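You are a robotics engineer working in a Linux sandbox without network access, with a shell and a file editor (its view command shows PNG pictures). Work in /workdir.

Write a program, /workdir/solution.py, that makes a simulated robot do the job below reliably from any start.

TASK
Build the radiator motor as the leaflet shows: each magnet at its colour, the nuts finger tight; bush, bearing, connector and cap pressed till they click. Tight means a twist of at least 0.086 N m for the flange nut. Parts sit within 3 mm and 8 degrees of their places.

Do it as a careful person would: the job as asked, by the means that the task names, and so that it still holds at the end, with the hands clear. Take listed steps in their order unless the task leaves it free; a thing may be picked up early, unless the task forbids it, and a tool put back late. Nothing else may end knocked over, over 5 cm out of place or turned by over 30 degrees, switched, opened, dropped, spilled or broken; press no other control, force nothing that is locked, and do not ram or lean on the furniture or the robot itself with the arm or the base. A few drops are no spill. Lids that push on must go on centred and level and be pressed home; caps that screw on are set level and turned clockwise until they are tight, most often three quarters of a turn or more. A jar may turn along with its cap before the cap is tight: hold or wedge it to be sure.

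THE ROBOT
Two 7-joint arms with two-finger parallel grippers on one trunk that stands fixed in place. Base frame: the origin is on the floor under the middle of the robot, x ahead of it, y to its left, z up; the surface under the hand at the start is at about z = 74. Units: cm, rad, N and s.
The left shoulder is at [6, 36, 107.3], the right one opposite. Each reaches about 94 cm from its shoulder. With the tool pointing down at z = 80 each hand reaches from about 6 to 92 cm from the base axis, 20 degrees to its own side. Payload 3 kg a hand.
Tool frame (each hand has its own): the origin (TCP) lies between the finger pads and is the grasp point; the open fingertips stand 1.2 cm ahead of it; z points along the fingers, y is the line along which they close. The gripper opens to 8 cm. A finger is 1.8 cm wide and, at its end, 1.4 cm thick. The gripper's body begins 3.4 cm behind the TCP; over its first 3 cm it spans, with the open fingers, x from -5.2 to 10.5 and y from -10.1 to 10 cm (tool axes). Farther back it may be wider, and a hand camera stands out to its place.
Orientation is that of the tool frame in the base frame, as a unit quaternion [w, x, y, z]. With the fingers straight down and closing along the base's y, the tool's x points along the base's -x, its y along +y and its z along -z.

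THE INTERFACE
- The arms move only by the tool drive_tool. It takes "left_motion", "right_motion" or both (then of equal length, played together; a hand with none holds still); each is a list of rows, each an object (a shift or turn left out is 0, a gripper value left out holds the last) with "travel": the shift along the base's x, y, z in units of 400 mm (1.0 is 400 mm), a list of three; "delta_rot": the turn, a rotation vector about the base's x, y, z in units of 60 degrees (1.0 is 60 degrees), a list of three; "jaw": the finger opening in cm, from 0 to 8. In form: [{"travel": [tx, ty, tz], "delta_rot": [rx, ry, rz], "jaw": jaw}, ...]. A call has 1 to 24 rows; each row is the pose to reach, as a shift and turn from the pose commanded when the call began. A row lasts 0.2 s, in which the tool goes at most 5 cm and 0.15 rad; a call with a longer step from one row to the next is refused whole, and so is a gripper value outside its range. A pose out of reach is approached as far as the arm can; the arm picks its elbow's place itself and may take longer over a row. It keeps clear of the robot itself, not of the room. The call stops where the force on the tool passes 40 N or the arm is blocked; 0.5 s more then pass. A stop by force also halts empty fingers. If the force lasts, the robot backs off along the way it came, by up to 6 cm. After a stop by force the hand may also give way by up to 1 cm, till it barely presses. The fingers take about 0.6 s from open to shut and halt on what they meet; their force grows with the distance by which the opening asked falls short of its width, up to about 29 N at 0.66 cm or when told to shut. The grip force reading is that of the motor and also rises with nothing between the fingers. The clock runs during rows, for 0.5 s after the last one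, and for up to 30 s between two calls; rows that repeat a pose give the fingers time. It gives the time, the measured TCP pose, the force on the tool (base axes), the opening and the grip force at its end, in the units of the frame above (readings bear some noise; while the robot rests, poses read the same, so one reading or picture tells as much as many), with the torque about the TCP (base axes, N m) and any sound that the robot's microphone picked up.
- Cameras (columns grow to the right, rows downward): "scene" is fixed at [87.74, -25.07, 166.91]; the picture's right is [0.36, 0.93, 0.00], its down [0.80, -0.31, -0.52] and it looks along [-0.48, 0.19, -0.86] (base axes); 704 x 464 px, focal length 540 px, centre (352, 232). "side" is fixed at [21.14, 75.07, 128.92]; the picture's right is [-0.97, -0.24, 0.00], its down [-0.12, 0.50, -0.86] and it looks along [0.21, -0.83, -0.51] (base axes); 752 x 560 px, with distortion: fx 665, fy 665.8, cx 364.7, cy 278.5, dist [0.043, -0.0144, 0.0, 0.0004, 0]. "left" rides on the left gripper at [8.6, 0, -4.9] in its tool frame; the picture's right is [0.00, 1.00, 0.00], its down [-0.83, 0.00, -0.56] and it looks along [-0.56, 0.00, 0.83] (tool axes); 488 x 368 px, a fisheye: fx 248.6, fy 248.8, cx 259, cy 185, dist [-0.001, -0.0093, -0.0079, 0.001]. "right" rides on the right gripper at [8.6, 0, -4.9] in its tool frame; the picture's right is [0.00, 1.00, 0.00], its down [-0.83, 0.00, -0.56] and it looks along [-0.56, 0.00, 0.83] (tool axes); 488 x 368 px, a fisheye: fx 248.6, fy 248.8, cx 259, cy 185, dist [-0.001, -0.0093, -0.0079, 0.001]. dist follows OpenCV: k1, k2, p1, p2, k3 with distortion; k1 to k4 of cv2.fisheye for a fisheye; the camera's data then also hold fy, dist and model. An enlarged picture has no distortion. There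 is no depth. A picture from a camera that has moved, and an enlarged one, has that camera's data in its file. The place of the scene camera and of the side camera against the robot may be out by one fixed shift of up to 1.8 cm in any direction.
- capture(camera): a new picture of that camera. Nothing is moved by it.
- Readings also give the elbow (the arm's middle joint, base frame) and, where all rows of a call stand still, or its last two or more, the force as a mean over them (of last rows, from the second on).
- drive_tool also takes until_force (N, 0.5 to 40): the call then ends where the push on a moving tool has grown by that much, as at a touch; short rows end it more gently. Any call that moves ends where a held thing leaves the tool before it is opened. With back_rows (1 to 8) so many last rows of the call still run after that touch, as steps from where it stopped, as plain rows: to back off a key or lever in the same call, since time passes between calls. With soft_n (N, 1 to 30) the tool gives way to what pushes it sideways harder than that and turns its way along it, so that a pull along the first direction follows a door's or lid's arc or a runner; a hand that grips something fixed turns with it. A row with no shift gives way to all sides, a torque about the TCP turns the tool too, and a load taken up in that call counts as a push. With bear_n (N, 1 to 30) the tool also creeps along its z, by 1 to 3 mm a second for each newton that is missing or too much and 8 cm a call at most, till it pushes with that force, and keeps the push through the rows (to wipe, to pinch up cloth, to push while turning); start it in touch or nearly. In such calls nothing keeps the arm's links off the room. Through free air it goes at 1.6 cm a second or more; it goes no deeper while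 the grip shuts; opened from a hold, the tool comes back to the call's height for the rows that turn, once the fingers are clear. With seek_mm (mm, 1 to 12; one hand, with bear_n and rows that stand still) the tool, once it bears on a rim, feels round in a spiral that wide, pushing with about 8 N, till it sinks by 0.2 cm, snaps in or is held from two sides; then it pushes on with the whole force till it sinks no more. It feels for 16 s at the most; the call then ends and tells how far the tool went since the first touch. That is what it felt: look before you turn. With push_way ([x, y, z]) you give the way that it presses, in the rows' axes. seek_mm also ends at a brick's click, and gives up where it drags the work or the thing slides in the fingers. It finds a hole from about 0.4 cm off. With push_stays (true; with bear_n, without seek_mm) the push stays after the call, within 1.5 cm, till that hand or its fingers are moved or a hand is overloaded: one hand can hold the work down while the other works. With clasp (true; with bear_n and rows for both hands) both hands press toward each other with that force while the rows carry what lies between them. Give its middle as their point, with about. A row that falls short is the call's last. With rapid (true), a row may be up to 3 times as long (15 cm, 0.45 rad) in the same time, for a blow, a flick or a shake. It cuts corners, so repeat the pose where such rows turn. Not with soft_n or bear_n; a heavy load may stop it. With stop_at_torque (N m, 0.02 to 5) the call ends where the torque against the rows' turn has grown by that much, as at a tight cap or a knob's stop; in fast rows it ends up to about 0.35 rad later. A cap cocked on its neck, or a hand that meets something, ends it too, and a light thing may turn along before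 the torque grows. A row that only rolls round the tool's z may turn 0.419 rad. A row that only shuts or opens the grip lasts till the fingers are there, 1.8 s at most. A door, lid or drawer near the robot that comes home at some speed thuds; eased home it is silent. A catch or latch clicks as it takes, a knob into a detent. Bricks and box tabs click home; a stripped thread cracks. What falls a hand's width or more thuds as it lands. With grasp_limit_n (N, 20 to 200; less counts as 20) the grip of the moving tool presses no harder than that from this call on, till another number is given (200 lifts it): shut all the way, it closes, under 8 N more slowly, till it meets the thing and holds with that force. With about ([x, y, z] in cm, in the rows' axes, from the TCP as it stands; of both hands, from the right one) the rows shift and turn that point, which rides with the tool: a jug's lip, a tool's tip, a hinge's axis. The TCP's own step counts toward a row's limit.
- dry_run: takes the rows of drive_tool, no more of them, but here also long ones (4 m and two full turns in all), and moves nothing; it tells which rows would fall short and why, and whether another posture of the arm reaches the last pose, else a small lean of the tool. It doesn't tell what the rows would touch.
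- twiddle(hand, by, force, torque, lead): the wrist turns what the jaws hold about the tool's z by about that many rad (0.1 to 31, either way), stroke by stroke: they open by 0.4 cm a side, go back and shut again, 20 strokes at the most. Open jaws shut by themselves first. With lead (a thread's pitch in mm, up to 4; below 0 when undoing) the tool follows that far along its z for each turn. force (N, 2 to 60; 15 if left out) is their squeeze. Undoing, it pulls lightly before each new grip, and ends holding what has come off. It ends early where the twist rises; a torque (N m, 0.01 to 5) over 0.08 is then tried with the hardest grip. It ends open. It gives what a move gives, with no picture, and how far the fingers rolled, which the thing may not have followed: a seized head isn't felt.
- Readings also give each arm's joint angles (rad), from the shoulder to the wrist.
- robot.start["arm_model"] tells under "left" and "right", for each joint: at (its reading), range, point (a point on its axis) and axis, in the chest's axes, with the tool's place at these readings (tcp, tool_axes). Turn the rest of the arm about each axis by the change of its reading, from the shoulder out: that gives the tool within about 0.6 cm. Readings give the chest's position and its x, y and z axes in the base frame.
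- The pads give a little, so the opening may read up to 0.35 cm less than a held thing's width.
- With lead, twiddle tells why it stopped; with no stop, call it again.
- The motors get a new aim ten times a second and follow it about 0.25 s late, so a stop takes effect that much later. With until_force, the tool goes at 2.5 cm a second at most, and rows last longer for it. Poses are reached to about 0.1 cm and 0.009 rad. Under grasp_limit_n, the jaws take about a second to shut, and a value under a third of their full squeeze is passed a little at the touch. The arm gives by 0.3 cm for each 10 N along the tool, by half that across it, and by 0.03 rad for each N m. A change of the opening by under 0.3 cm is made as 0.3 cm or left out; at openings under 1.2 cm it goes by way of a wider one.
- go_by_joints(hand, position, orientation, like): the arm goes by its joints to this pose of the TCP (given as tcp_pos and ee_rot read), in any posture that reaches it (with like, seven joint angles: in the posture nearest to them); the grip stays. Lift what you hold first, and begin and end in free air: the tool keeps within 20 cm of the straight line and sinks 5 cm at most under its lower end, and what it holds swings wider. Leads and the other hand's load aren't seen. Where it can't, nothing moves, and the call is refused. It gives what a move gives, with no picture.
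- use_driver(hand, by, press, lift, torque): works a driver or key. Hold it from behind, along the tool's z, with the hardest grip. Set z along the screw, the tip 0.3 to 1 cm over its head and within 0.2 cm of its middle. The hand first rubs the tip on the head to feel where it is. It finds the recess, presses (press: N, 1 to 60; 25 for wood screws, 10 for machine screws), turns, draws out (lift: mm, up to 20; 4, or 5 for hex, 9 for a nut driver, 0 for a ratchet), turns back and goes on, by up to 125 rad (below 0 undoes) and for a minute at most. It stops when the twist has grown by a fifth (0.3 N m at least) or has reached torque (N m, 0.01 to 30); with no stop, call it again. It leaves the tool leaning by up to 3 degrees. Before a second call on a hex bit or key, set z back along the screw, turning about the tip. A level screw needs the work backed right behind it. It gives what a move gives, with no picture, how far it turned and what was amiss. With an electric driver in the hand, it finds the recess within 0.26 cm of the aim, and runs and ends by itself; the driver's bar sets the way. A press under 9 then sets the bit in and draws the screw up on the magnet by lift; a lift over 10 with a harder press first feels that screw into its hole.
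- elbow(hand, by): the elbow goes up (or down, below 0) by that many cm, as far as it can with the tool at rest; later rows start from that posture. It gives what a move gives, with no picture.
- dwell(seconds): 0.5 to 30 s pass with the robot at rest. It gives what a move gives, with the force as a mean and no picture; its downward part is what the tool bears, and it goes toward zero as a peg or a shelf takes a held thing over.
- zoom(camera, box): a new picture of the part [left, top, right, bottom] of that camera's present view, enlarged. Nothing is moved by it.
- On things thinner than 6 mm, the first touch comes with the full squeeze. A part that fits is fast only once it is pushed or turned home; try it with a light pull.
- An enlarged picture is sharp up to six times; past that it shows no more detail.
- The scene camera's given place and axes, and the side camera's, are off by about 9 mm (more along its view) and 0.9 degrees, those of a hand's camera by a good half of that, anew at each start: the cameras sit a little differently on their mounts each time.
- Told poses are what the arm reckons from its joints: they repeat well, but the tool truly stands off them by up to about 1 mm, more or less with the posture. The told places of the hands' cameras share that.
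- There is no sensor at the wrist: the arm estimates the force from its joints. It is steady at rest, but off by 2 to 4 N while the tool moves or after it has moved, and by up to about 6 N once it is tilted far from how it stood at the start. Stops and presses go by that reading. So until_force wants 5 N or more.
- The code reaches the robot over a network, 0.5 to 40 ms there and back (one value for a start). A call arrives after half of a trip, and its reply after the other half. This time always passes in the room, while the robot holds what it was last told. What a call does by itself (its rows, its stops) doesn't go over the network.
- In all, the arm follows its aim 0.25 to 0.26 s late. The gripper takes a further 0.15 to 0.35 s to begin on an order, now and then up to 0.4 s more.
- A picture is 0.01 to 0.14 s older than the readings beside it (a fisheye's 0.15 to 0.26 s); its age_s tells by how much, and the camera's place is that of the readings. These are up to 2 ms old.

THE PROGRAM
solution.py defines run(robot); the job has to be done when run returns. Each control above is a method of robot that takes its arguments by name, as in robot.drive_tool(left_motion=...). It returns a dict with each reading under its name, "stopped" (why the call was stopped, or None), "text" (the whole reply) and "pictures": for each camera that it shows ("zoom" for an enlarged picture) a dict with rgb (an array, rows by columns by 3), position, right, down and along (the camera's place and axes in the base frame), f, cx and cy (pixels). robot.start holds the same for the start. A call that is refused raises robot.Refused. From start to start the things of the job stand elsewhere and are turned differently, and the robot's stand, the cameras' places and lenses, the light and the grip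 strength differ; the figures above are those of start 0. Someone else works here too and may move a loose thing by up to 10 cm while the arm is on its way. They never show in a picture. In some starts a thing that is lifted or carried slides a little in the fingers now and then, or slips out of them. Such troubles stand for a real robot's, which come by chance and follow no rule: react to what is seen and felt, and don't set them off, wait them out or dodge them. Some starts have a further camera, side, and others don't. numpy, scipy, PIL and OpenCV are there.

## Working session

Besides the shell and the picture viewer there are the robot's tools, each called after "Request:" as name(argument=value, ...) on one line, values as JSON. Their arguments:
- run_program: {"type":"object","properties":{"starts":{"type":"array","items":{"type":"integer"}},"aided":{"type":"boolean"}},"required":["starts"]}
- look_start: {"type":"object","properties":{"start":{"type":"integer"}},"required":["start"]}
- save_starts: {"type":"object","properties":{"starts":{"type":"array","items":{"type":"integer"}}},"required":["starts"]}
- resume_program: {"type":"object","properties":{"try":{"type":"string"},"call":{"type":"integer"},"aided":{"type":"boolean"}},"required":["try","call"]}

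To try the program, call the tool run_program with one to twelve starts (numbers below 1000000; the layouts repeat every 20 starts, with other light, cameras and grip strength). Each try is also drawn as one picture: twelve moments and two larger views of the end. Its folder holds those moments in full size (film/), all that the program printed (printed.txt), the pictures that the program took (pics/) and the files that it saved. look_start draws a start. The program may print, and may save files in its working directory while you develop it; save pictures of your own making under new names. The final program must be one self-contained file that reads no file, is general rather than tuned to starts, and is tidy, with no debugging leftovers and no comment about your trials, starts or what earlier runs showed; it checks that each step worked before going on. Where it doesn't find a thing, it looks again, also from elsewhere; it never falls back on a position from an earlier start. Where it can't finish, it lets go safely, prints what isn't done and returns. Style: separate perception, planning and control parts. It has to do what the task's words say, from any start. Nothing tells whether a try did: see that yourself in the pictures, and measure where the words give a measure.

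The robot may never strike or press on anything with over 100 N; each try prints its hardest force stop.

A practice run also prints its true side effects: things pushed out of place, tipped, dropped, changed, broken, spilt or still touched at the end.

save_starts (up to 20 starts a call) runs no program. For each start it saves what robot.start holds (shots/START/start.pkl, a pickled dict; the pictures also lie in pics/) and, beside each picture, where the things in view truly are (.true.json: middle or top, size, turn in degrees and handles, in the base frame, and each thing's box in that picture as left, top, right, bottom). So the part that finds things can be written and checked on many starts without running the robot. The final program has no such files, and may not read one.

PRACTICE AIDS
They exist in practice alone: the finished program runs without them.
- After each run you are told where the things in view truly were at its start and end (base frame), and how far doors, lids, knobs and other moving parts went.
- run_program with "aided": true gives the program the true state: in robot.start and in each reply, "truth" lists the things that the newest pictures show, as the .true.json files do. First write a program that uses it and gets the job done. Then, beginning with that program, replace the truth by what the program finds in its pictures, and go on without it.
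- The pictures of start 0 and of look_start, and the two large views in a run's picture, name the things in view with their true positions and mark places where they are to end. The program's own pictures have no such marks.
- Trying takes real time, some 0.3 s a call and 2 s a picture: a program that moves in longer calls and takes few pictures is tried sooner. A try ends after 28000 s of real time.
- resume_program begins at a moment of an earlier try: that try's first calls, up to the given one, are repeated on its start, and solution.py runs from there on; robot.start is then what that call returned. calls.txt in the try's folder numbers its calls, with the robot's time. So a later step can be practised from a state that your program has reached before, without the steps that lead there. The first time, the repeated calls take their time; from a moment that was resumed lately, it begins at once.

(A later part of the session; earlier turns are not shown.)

```bash
cd /workdir && ls && wc -l src/*.py *.py && cat mk.sh
```

```text
T007.pkl
base.py
cal0.pkl
cal1.pkl
dbg.py
dev.py
e1.py
e2.py
e3.py
m.txt
mk.sh
mont.py
mosaic.py
pics
runs
shots
solution.py
src
start0
t1.py
t2.py
truth.py
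vv.py
x.py
   259 src/a_geometry.py
   122 src/b_shapes.py
   214 src/c_fit.py
    35 src/d_find.py
    50 src/d_know.py
   260 src/e_plan.py
   130 src/g_arm.py
   149 src/h_job.py
    47 base.py
    27 dbg.py
    91 dev.py
    18 e1.py
    14 e2.py
    37 e3.py
    12 mont.py
    18 mosaic.py
  1331 solution.py
    13 t1.py
    18 t2.py
     7 truth.py
     8 vv.py
    48 x.py
  2908 total
cat src/*.py dbg.py e3.py ${1:-x.py} > solution.py; python3 -c "import solution"
```

```bash
cd /workdir && cat src/a_geometry.py src/b_shapes.py
```

```text
"""Builds the radiator motor of the leaflet with two arms and their hand cameras.

Units are cm, rad, N and s; poses are 4x4 matrices. The file has five parts:
geometry, shapes, perception, planning and control.
"""
import functools
import itertools

import cv2
import numpy as np
from scipy import ndimage
from scipy.optimize import least_squares
from scipy.spatial.transform import Rotation

# =============================================================================
# Geometry
# =============================================================================

X, Y, Z = np.eye(3)
DEG = np.pi / 180


def vec(*values):
    return np.array(values, float)


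def unit(v):
    return np.asarray(v, float) / (np.linalg.norm(v, axis=-1, keepdims=True) + 1e-12)


def turn(rotvec):
    return cv2.Rodrigues(np.asarray(rotvec, float))[0]


def turn_of(R):
    return Rotation.from_matrix(R).as_rotvec()


def pose(position=(0, 0, 0), R=None):
    T = np.eye(4)
    T[:3, 3] = position
    if R is not None:
        T[:3, :3] = R
    return T


def spin(angle, axis=Z):
    return pose(R=turn(angle * axis))


def inverse(T):
    return pose(-T[:3, :3].T @ T[:3, 3], T[:3, :3].T)


def apply(T, points):
    return np.asarray(points, float) @ T[:3, :3].T + T[:3, 3]


def shifted(T, shift):
    return pose(T[:3, 3] + shift, T[:3, :3])


def nudged(T, x):
    """T shifted by x[:3] and turned about its own origin by x[3:], in the outer axes."""
    return pose(T[:3, 3] + x[:3], turn(x[3:6]) @ T[:3, :3])


def angle_between(a, b):
    return float(np.arccos(np.clip(unit(a) @ unit(b), -1, 1)))


def turn_between(a, b):
    """The shortest rotation that takes direction a to direction b."""
    axis = np.cross(a, b)
    if np.linalg.norm(axis) < 1e-9:
        axis = np.cross(a, X if abs(unit(a)[0]) < 0.9 else Y)
    return turn(unit(axis) * angle_between(a, b))


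def heading(v):
    return float(np.arctan2(v[1], v[0]))


def bearing(angle):
    return vec(np.cos(angle), np.sin(angle), 0)


def wrap(angle, period=2 * np.pi):
    return (angle + period / 2) % period - period / 2


def flat_distance(a, b):
    return float(np.hypot(a[0] - b[0], a[1] - b[1]))


class Solid:
    """A convex body between planes, optionally cut down to an annulus about a vertical axis."""

    def __init__(self, normals, offsets, centre=None, radii=None):
        self.normals, self.offsets = np.array(normals, float), np.array(offsets, float)
        self.centre, self.radii = centre, radii
        self.curves = []
        self.walls = []

    def hides(self, points, eye, slack=0.012):
        """Which of the points have this body between them and the eye."""
        rays = eye - points
        room = self.offsets - slack - points @ self.normals.T
        rate = rays @ self.normals.T
        rate = np.where(np.abs(rate) < 1e-9, 1e-9, rate)
        cross = room / rate
        enter = np.maximum(np.where(rate < 0, cross, 0).max(1), 0)
        leave = np.minimum(np.where(rate > 0, cross, 1).min(1), 1)
        hit = enter < leave
        if self.radii is None or not hit.any():
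            return hit
        start, step = points[:, :2] - self.centre, rays[:, :2]
        nearest = -(start * step).sum(1) / ((step * step).sum(1) + 1e-12)

        def radius(t):
            return np.linalg.norm(start + step * t[:, None], axis=1)

        least = radius(np.minimum(np.maximum(nearest, enter), leave))
        most = np.maximum(radius(enter), radius(leave))
        return hit & (least < self.radii[1] - slack) & (most > self.radii[0] + slack)

    def distance(self, points):
        """How far each point is outside at least; negative inside."""
        gap = (points @ self.normals.T - self.offsets).max(1)
        if self.radii is None:
            return gap
        r = np.linalg.norm(points[:, :2] - self.centre, axis=1)
        return np.maximum(gap, np.maximum(r - self.radii[1], self.radii[0] - r))


def segment(a, b):
    a, b = np.array(a, float), np.array(b, float)
    return np.linalg.norm(b - a), lambda s: a + s[:, None] * (b - a)


def arc(radius, z, centre=(0, 0), span=(0, 2 * np.pi)):
    def curve(s):
        a = span[0] + s * (span[1] - span[0])
        return np.stack([centre[0] + radius * np.cos(a), centre[1] + radius * np.sin(a), 0 * a + z], 1)

    return radius * (span[1] - span[0]), curve


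def ring(inner, outer, low, high, centre=(0, 0), span=None):
    """A tube along z (a rod if inner is 0), or the sector of it within span."""
    normals, offsets = [Z, -Z], [high, -low]
    centre = np.array(centre, float)
    if span:
        normals += [bearing(span[0] - np.pi / 2), bearing(span[1] + np.pi / 2)]
        offsets += [n[:2] @ centre for n in normals[2:]]
    solid = Solid(normals, offsets, centre, (inner if inner else -9.0, outer))
    reach = span or (0, 2 * np.pi)
    solid.curves = [arc(r, z, centre, reach) for r in (inner, outer) if r for z in (low, high)]
    solid.walls = [(outer, low, high, reach)]
    for a in span or ():
        corners = [vec(*centre, z) + r * bearing(a)
                   for r, z in ((inner, low), (outer, low), (outer, high), (inner, high))]
        solid.curves += [segment(corners[i - 1], corners[i]) for i in range(4)]
    return solid


def prism(outline, low, high):
    """An upright body over a convex outline given counter-clockwise."""
    corners = [vec(x, y, 0) for x, y in outline]
    sides = list(zip(corners, corners[1:] + corners[:1]))
    normals = [unit(np.cross(b - a, Z)) for a, b in sides]
    solid = Solid(normals + [Z, -Z], [n @ a for n, (a, _) in zip(normals, sides)] + [high, -low])
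    for a, b in sides:
        solid.curves += [segment(a + low * Z, b + low * Z), segment(a + high * Z, b + high * Z),
                         segment(a + low * Z, a + high * Z)]
    return solid


def block(xs, ys, zs, angle=0.0):
    outline = [(xs[0], ys[0], 0), (xs[1], ys[0], 0), (xs[1], ys[1], 0), (xs[0], ys[1], 0)]
    return prism(apply(spin(angle), outline)[:, :2], *zs)


def plain(solid):
    """The same body, as one that only hides things and shows no edge of its own."""
    solid.curves, solid.walls = [], []
    return solid


class Body:
    """A union of solids."""

    def __init__(self, solids):
        self.solids = solids

    def hides(self, points, eye):
        return np.any([solid.hides(points, eye) for solid in self.solids], axis=0)

    def distance(self, points):
        return np.min([solid.distance(points) for solid in self.solids], axis=0)


class Shape(Body):
    """Solids and painted lines, with the edges sampled for fitting to pictures."""

    def __init__(self, solids, lines=(), spacing=0.1):
        super().__init__(solids)
        self.spacing = spacing
        points, tangents = [], []
        for owner, curves in [(s, s.curves) for s in solids] + [(None, lines)]:
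            for length, curve in curves:
                count = max(1, int(length / spacing + 0.37))
                s = (np.arange(count) + 0.5) / count
                p = curve(s)
                free = np.ones(count, bool)
                for other in solids:
                    if owner is not None and other is not owner:
                        free &= other.distance(p) > 0.004
                points.append(p[free])
                tangents.append(unit(curve(s + 1e-3) - curve(s - 1e-3))[free])
        self.points, self.tangents = np.concatenate(points), np.concatenate(tangents)
        self.middle = (self.points.min(0) + self.points.max(0)) / 2
        self.radius = float(np.linalg.norm(self.points - self.middle, axis=1).max())

    def edges(self, eye):
        """All edge points and their directions, with the outlines of round walls seen from the eye."""
        points, tangents = [self.points], [self.tangents]
        for solid in self.solids:
            for radius, low, high, span in solid.walls:
                away = eye[:2] - solid.centre
                count = int((high - low) / self.spacing + 0.37)
                if np.linalg.norm(away) <= radius or not count:
                    continue
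                for side in (-1, 1):
                    a = heading(away) + side * np.arccos(radius / np.linalg.norm(away))
                    if (a - span[0]) % (2 * np.pi) <= span[1] - span[0]:
                        z = low + (high - low) * (np.arange(count) + 0.5) / count
                        points.append(vec(*solid.centre, 0) + radius * bearing(a) + z[:, None] * Z)
                        tangents.append(np.tile(Z, (count, 1)))
        return np.concatenate(points), np.concatenate(tangents)


class Group:
    """Shapes at fixed poses that are fitted or avoided as one."""

    def __init__(self, members):
        self.members = list(members)
        self.points = np.concatenate([apply(T, shape.points) for shape, T in self.members])
        self.middle = (self.points.min(0) + self.points.max(0)) / 2
        self.radius = float(np.linalg.norm(self.points - self.middle, axis=1).max())

    def hides(self, points, eye):
        return np.any([shape.hides(apply(inverse(T), points), apply(inverse(T), eye))
                       for shape, T in self.members], axis=0)

    def edges(self, eye):
        edges = [(shape.edges(apply(inverse(T), eye)), T) for shape, T in self.members]
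        return (np.concatenate([apply(T, points) for (points, _), T in edges]),
                np.concatenate([tangents @ T[:3, :3].T for (_, tangents), T in edges]))


# =============================================================================
# Shapes: the parts, with z up and the origin under their middle as they are built in
# =============================================================================

STUD_ANGLES = [a * DEG for a in (140, -50, -140, 50)]
STUD_RADIUS = 5.97
STUDS = [STUD_RADIUS * bearing(a) for a in STUD_ANGLES]
QUARTERS = [k * np.pi / 2 for k in range(4)]
FLOOR, LEDGE, RIM, STUD_TOP = 0.36, 1.13, 4.39, 7.14
MAGNET_CENTRE = 4.45
TIP = 1.23


def bevelled(inner, outer, height, inner_bevel, outer_bevel):
    bevel = max(inner_bevel, outer_bevel)
    return [ring(inner, outer, 0, height - bevel),
            ring(inner and inner + inner_bevel, outer - outer_bevel, height - bevel, height)]


def housing_shape():
    solids = [ring(4.83, 5.09, 0.28, RIM), ring(1.11, 1.375, FLOOR, 0.8), ring(4.17, 4.84, FLOOR, LEDGE),
              plain(ring(0, 4.85, 0, FLOOR))]
    for a, stud in zip(STUD_ANGLES, STUDS):
        solids += [ring(0, 0.294, RIM, STUD_TOP - 0.04, stud[:2]),
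                   ring(0, 0.79, RIM - 0.33, RIM - 0.01, stud[:2], (a - np.pi / 2, a + np.pi / 2)),
                   plain(block((5, STUD_RADIUS + 0.01), (-0.79, 0.79), (RIM - 0.33, RIM - 0.01), a))]
    for a in QUARTERS:
        solids.append(plain(block((4.2, 4.8), (-0.45, 0.45), (LEDGE, 3.9), a + np.pi / 4)))
    for side in (1, -1):
        solids += [ring(0, 0.88, 0.2, 0.27, (0, side * 6.2)), ring(0, 0.27, 0.27, 0.85, (0, side * 6.2)),
                   plain(block((5, 6.2), (-0.88, 0.88), (0, 0.27), side * np.pi / 2))]
    marks = [segment(4.83 * bearing(a + d) + (RIM + 0.01) * Z, 5.09 * bearing(a + d) + (RIM + 0.01) * Z)
             for a in QUARTERS for d in (-0.246, 0.246)]
    return Shape(solids, marks, 0.14)


def plate_shape():
    solids = [ring(4.7, 5.04, 0, 1.59), ring(1.78, 4.71, 0, 0.29), block((-7.24, -5.27), (-1.29, 1.29), (0, 1.19))]
    for a, stud in zip(STUD_ANGLES, STUDS):
        solids += [ring(0.335, 0.735, 0, 1.59, stud[:2]), plain(block((4.9, 5.4), (-0.35, 0.35), (0, 1.59), a))]
    for a in QUARTERS:
        solids += [block((1.84, 3.82), (0.59, 0.72), (0.29, 0.8), a),
                   block((1.84, 3.82), (-0.72, -0.59), (0.29, 0.8), a),
                   block((3.7, 3.82), (-0.59, 0.59), (0.29, 0.8), a)]
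    mouth = [(-7.09, -1.14, 1.19), (-5.42, -1.14, 1.19), (-5.42, 1.14, 1.19), (-7.09, 1.14, 1.19)]
    return Shape(solids, [segment(mouth[i - 1], mouth[i]) for i in range(4)], 0.14)


def shield_shape():
    solids = [ring(0.875, 5.05, 0.17, 0.25), ring(0.875, 1.61, 0.25, 1.57), plain(ring(0.9, 5.0, 0, 0.2))]
    for a, stud in zip(STUD_ANGLES, STUDS):
        solids += [ring(0.335, 0.82, 0.17, 0.25, stud[:2]), plain(block((4.9, 5.5), (-0.55, 0.55), (0, 0.25), a))]
    return Shape(solids, spacing=0.14)


def armature_shape():
    return Shape([ring(0, 3.97, 1.45, 3.43), plain(ring(0, 2.0, 3.43, 3.95)), plain(ring(0, 0.5, 0, 1.45)),
                  ring(0, 1.365, 4.0, 5.38), ring(0, 1.3, 5.38, 5.43),
                  ring(0, 0.497, 5.43, 6.91), ring(0, 0.42, 6.91, 7.0)], spacing=0.1)


def nut_shape():
    corners = [(0.7 * bearing(k * np.pi / 3))[:2] for k in range(6)]
    return Shape([prism(corners, 0.11, 0.89), ring(0, 0.78, 0, 0.11)], [arc(0.33, 0.89), arc(0.33, 0)], 0.05)


SHAPES = {
    "housing": housing_shape(),
    "plate": plate_shape(),
    "shield": shield_shape(),
    "armature": armature_shape(),
    "nut": nut_shape(),
    "magnet": Shape([ring(4.2, 4.71, 0, 2.88, (-MAGNET_CENTRE, 0), (-0.62, 0.62))]),
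    "brush": Shape([block((-1.01, 1.01), (-0.44, 0.44), (0, 1.04)), ring(0, 0.195, 1.04, 1.1)], spacing=0.05),
    "connector": Shape([block((-0.7, 0.7), (-0.975, 0.975), (0, 2.55))], spacing=0.07),
    "bush": Shape(bevelled(0.51, 0.995, 1.0, 0.13, 0.07), spacing=0.06),
    "spacer": Shape(bevelled(0.52, 0.85, 0.6, 0.06, 0.04), spacing=0.05),
    "bearing": Shape(bevelled(0.51, 1.295, 0.8, 0.05, 0.06), [arc(0.72, 0.8), arc(1.06, 0.8)], 0.08),
    "cap": Shape(bevelled(0, 2.0, 0.95, 0, 0.06), spacing=0.08),
}


def fingers(opening):
    """The two fingers in the tool frame."""
    return finger_shape(round(opening, 1))


@functools.lru_cache(None)
def finger_shape(opening):
    steps = (((0, 1.4), (-0.55, TIP)), ((0.3, 2.0), (-1.3, -0.55)), ((0.7, 2.65), (-3.4, -1.3)))
    return Shape([block((-0.9, 0.9), sorted(side * (opening / 2 + y) for y in ys), zs)
                  for side in (1, -1) for ys, zs in steps], spacing=0.3)


HAND = Shape([block((-1.95, 1.95), (-10.3, 10.3), (-6, -3.4)), block((-2.6, 2.6), (-10.5, 10.5), (-13, -6.01)),
              block((-5.4, -2.61), (-1.9, 1.9), (-8.1, -4.3)), block((2.61, 7.5), (-0.7, 0.7), (-10, -6.6)),
              block((7.7, 10.6), (-1.5, 1.5), (-8, -5.6)), block((9.2, 10.0), (-1.5, 1.5), (-5.59, -4.8)),
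              ring(0, 5, -24, -13.01)], spacing=0.8)
PALM = HAND.solids[0]

# The work place, in the housing's frame; the leaflet and its stand, from the middle of its foot.
MAT_X, MAT_Y, MAT_HEIGHT = (-17.3, 11.9), (-35.4, 35.4), 0.9
MAT = Shape([block(MAT_X, MAT_Y, (-MAT_HEIGHT - 1, 0))], spacing=0.4)
TABLE = Shape([block((-23.7, 50), (-59.6, 80), (-9, -MAT_HEIGHT))], spacing=3)
SURROUNDINGS = Shape([block((1, 40), (46, 80), (-1, 9)), block((-60, 50), (-75, -63), (-1, 60))], spacing=1.5)
LEAFLET_WIDTH, LEAFLET_LENGTH, LEAFLET_SLOPE = 42.0, 29.7, 62 * DEG


def leaflet_shape():
    top = LEAFLET_LENGTH * bearing(LEAFLET_SLOPE)[[0, 2, 1]]
    solid = Solid([turn(-LEAFLET_SLOPE * Y) @ Z, X, Y, -Y, Z, -Z],
                  [0, top[0] + 6, LEAFLET_WIDTH / 2, LEAFLET_WIDTH / 2, top[2], 0])
    side = LEAFLET_WIDTH / 2 * Y
    solid.curves = [segment(-side, side), segment(side, side + top), segment(-side, top - side),
                    segment(top - side, top + side)]
    return Shape([solid], spacing=0.5)


LEAFLET = leaflet_shape()
SHAPES["stand"] = Shape([ring(0.55, 2.5, 0, 1.1)])
```

```bash
cd /workdir && cat src/c_fit.py src/d_find.py src/d_know.py
```

```text
# =============================================================================
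# Perception: pictures and the fitting of shapes to their edges
# =============================================================================

CAMERA_LEAN = np.arctan2(0.5626, 0.8267)
MOUNT = pose((8.6, 0, -4.9), turn(-CAMERA_LEAN * Y) @ turn(np.pi / 2 * Z))


def told_camera(picture):
    axes = np.stack([picture["right"], picture["down"], picture["along"]], 1)
    return pose(picture["position"], Rotation.from_matrix(axes).as_matrix())


class View:
    """An enlarged picture of a hand camera, with the pose of the tool that carried it."""

    def __init__(self, picture, mount, opening, bias=(0, 0, 0)):
        self.rgb = np.asarray(picture["rgb"], np.float32)
        self.f, self.centre = picture["f"], vec(picture["cx"], picture["cy"]) - 0.5
        self.size = vec(*self.rgb.shape[1::-1])
        self.tool = shifted(told_camera(picture) @ inverse(MOUNT), bias)
        self.opening = opening
        self.set_mount(mount)
        self._slopes = None

    def set_mount(self, mount):
        self.camera = self.tool @ mount
        self.eye = self.camera[:3, 3]

    def pixels(self, local):
        return local[..., :2] / np.maximum(local[..., 2:], 1e-3) * self.f + self.centre

    def project(self, points):
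        return self.pixels(apply(inverse(self.camera), points))

    def ray(self, pixels):
        xy = (np.asarray(pixels, float) - self.centre) / self.f
        return unit(np.concatenate([xy, np.ones_like(xy[..., :1])], -1) @ self.camera[:3, :3].T)

    def on_level(self, pixels, z):
        rays = self.ray(pixels)
        return self.eye + rays * (z - self.eye[2]) / rays[..., 2:]

    def scale(self, point):
        """Pixels per cm at a point."""
        return self.f / max(apply(inverse(self.camera), point)[2], 1.0)

    def within(self, pixels, border=2):
        return ((pixels >= border) & (pixels <= self.size - 1 - border)).all(-1)

    def colours(self, points):
        return sample(self.rgb, self.project(points)[None])[0]

    @property
    def slopes(self):
        """Colour gradients along columns and rows, relative to the local brightness."""
        if self._slopes is None:
            smooth = cv2.GaussianBlur(self.rgb, (0, 0), 1.0)
            level = cv2.GaussianBlur(smooth.mean(2), (0, 0), 5)[..., None] + 30
            self._slopes = [cv2.Sobel(smooth, -1, dx, 1 - dx) / (8 * level) for dx in (1, 0)]
        return self._slopes


def sample(image, pixels):
    pixels = pixels.astype(np.float32)
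    return cv2.remap(image, pixels[..., 0], pixels[..., 1], cv2.INTER_LINEAR)


def edge_strength(gx, gy, nx, ny):
    across = np.linalg.norm(gx * nx + gy * ny, axis=-1)
    along = np.linalg.norm(gy * nx - gx * ny, axis=-1)
    return across, np.maximum(across - 1.5 * along, 0)


def saturated(strength):
    return strength ** 2 / (strength ** 2 + 0.022 ** 2)


def visible_edges(shape, T, view, others=()):
    """Edge points of the shape that the view shows: in shape axes, as pixels, and their pixel normals."""
    points, tangents = shape.edges(apply(inverse(T), view.eye))
    relative = inverse(view.camera) @ T
    local = apply(relative, points)
    pixels = view.pixels(local)
    step = view.pixels(local + 0.01 * tangents @ relative[:3, :3].T) - pixels
    length = np.linalg.norm(step, axis=1) * local[:, 2] / (0.01 * view.f)
    keep = np.flatnonzero(view.within(pixels, 3) & (local[:, 2] > 1) & (length > 0.3))
    for other, place in [(shape, T), (fingers(view.opening), view.tool), (PALM, view.tool), *others]:
        if len(keep):
            back = inverse(place)
            keep = keep[~other.hides(apply(back @ T, points[keep]), apply(back, view.eye))]
    return points[keep], pixels[keep], unit(step[keep][:, ::-1] * (1, -1))


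def edge_candidates(view, pixels, normals, reach):
    """Offsets and strengths of the picture's edges on the normal through each pixel."""
    steps = np.arange(-reach - 1, reach + 2)
    where = pixels[:, None] + steps[None, :, None] * normals[:, None]
    gx, gy = (sample(g, where) for g in view.slopes)
    across, clean = edge_strength(gx, gy, normals[:, None, :1], normals[:, None, 1:])
    before, at, after = across[:, :-2], across[:, 1:-1], across[:, 2:]
    strength = np.where((at > before) & (at >= after), saturated(clean[:, 1:-1]), 0)
    offsets = steps[1:-1] + np.clip(0.5 * (after - before) / (2 * at - before - after + 1e-9), -0.5, 0.5)
    best = np.argsort(-strength * np.exp(-0.5 * (offsets / reach) ** 2), axis=1)[:, :5]
    return np.take_along_axis(offsets, best, 1), np.take_along_axis(strength, best, 1)


def align(views, shape, place, x, spread, slack, others=(), mounted=None):
    """Moves parameters x until the shape at place(x, k) lies on the edges of view k, for all views.

    spread says how far each parameter is expected to be from zero and slack how far (cm) the
    edges may be off to begin with; mounted(x), if given, is the camera mount to fit as well.
    """
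    x = np.array(x, float)
    prior = np.diag(1 / np.square(spread))

    def relative(k, x):
        return inverse(views[k].tool @ mounted(x) if mounted else views[k].camera) @ place(x, k)

    for stage in (slack, max(slack / 3, 0.03), 0.02):
        rates, offsets, strengths, scales = [], [], [], []
        for k, view in enumerate(views):
            if mounted:
                view.set_mount(mounted(x))
            T = place(x, k)
            points, pixels, normals = visible_edges(shape, T, view, others)
            if not len(points):
                continue
            scale = view.scale(apply(T, shape.middle))
            found = edge_candidates(view, pixels, normals, int(max(4, 2 * stage * scale)))
            moved = [view.pixels(apply(relative(k, x + 1e-4 * e), points)) for e in np.eye(len(x))]
            rates.append(np.stack([((m - pixels) * normals).sum(1) for m in moved], 1) / 1e-4)
            offsets.append(found[0])
            strengths.append(found[1])
            scales.append(np.full(len(points), scale))
        if not rates:
            break
        rates, offsets, strengths, scales = map(np.concatenate, (rates, offsets, strengths, scales))
        step = np.zeros(len(x))
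        for width in np.geomspace(stage, stage / 3, 8):
            sigma = np.maximum(width * scales, 0.9)
            gap = offsets - (rates @ step)[:, None]
            weight = strengths * np.exp(-0.5 * (gap / sigma[:, None]) ** 2)
            total = weight.sum(1)
            aim = (weight * offsets).sum(1) / (total + 1e-9)
            weighted = rates * (total / (total + 0.2) / (2 * sigma) ** 2)[:, None]
            step = np.linalg.solve(weighted.T @ rates + prior, weighted.T @ aim - prior @ x)
        x += step
    return x


def edge_match(views, shape, T, others=()):
    """The share of the shape's visible edges that the views confirm."""
    hits = [np.zeros(5)]
    for view in views:
        points, pixels, normals = visible_edges(shape, T, view, others)
        if len(points):
            sigma = max(1.0, 0.022 * view.scale(apply(T, shape.middle)))
            offsets, strengths = edge_candidates(view, pixels, normals, int(3 * sigma) + 1)
            hits.append((strengths * np.exp(-0.5 * (offsets / sigma) ** 2)).max(1))
    return float(np.concatenate(hits).mean())


def fit(views, shape, T, shift=(1, 1, 1), twist=(0.3, 0.3, 0.3), slack=0.15, others=(), axes=None, play=0.04):
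    """Refines pose T and tells how well it matches.

    shift and twist give the expected error along and about the axes. Each view may be off by play
    across its line of sight, as the arm's reckoning is, and by more along it.
    """
    axes = np.eye(3) if axes is None else axes
    centre = pose(shape.middle)
    sights = [apply(T, shape.middle) - view.eye for view in views]
    frames = [turn_between(Z, sight) for sight in sights]
    spread = np.r_[shift, twist, np.ravel([(play, play, 0.015 * np.linalg.norm(s) / shape.radius) for s in sights])]
    free = np.flatnonzero(spread)

    def place(x, k=None):
        full = np.zeros(len(spread))
        full[free] = x
        error = 0 if k is None else frames[k] @ full[6 + 3 * k:9 + 3 * k]
        return nudged(T @ centre, np.r_[axes @ full[:3] + error, axes @ full[3:6]]) @ inverse(centre)

    x = align(views, shape, place, np.zeros(len(free)), spread[free], slack, others)
    return place(x), float(np.mean([edge_match([view], shape, place(x, k), others) for k, view in enumerate(views)]))


def search(view, shape, guesses, reach, others=(), keep=3, grain=0.05):
    """Slides each guessed pose level by up to reach; returns the best (score, pose) pairs."""
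    shrink = max(1.0, grain * view.scale(apply(guesses[0], shape.middle)))
    size = tuple(int(round(s / shrink)) for s in view.size)
    factor = view.size / size
    radius = int(reach * view.scale(apply(guesses[0], shape.middle)) / shrink) + 1
    maps = []
    for a in np.arange(8) * np.pi / 8:
        strength = saturated(edge_strength(*view.slopes, np.float32(np.cos(a)), np.float32(np.sin(a)))[1])
        strength = cv2.dilate(strength, np.ones((2 * int(shrink / 2) + 1,) * 2, np.uint8))
        small = cv2.GaussianBlur(cv2.resize(strength, size, interpolation=cv2.INTER_AREA), (0, 0), 0.7)
        maps.append(np.pad(small - 0.7 * cv2.blur(small, (13, 13)), radius + 1))
    windows = np.lib.stride_tricks.sliding_window_view(np.stack(maps), (2 * radius + 1,) * 2, (1, 2))
    found = []
    for T in guesses:
        _, pixels, normals = visible_edges(shape, T, view, others)
        if len(pixels) < 8:
            continue
        pick = slice(None, None, len(pixels) // 260 + 1)
        cells = np.round((pixels[pick] + 0.5) / factor - 0.5).astype(int) + 1
        bins = np.round(np.arctan2(normals[pick, 1], normals[pick, 0]) / (np.pi / 8)).astype(int) % 8
        scores = windows[bins, cells[:, 1], cells[:, 0]].mean(0)
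        row, column = np.unravel_index(scores.argmax(), scores.shape)
        middle = apply(T, shape.middle)
        target = view.on_level(view.project(middle) + (vec(column, row) - radius) * factor, middle[2])
        found.append((float(scores.max()), shifted(T, target - middle)))
    return sorted(found, key=lambda pair: -pair[0])[:keep]


# =============================================================================
# Perception: calibration and finding things
# =============================================================================

def calibrate(views, rough):
    """The camera's true mount and the housing's pose, from views of the housing from several sides."""
    shape = SHAPES["housing"]
    marks = np.array([p + z * Z for p in STUDS for z in (0, STUD_TOP)])
    seen = []
    for view in views:
        start = search(view, shape, [rough @ spin(a * DEG) for a in (-2, 0, 2)], 2.0, keep=1)[0][1]
        T, match = fit([view], shape, start, twist=(0.02, 0.02, 0.05), slack=0.25)
        if match > 0.4:
            seen.append((view, view.project(apply(T, marks))))
    spread = np.r_[1, 1, 1, 0.02, 0.02, 0.02, 3, 3, 3, 0.003, 0.003, 0.1]

    def mounted(x):
        return nudged(MOUNT, x[:6])

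    def place(x, k=None):
        return nudged(rough, x[6:12] if k is None else x[6:12] + x[12 + 6 * k:18 + 6 * k])

    def misfit(x):
        gaps = [view.pixels(apply(inverse(view.tool @ mounted(x)) @ place(x), marks)) - pixels
                for view, pixels in seen]
        return np.r_[np.ravel(gaps), x / spread]

    x = least_squares(misfit, np.zeros(12), loss="soft_l1", x_scale=spread).x
    play = np.tile([0.04] * 3 + [0.0012] * 3, len(views))
    x = align(views, shape, place, np.r_[x, 0 * play], np.r_[spread, play], 0.1, mounted=mounted)
    for view in views:
        view.set_mount(mounted(x))
    return mounted(x), place(x), [edge_match([view], shape, place(x, k)) for k, view in enumerate(views)]


# =============================================================================
# Perception: what is known about the bench
# =============================================================================

class Thing:
    """A part as it was last seen."""

    def __init__(self, kind, T, match=0.0, colour=None):
        self.kind, self.pose, self.match, self.colour = kind, T, match, colour
        self.shape = SHAPES[kind]

    @property
    def middle(self):
        return apply(self.pose, self.shape.middle)

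    @property
    def tilt(self):
        return angle_between(self.pose[:3, 2], Z)


class Bench:
    """The housing, the parts built into it (in its frame) and the things that lie about."""

    def __init__(self, housing, leaflet):
        self.housing, self.leaflet = housing, leaflet
        self.built = [Thing("housing", pose())]
        self.loose = []

    def motor(self):
        return Group((thing.shape, thing.pose) for thing in self.built)

    def local(self, point):
        return apply(inverse(self.housing), point)

    def level(self, point):
        """The height of the mat or the table under a point."""
        x, y, _ = self.local(point)
        on_mat = MAT_X[0] < x < MAT_X[1] and MAT_Y[0] < y < MAT_Y[1]
        return self.housing[2, 3] - (0 if on_mat else MAT_HEIGHT)

    def ground(self):
        return [(TABLE, self.housing), (MAT, self.housing)]

    def bodies(self, without=None):
        """Everything that stands on the table, as (shape, pose) pairs."""
        return ([(thing.shape, self.housing @ thing.pose) for thing in self.built]
                + [(thing.shape, thing.pose) for thing in self.loose if thing is not without]
                + [(LEAFLET, self.leaflet), (SURROUNDINGS, self.housing)])
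```

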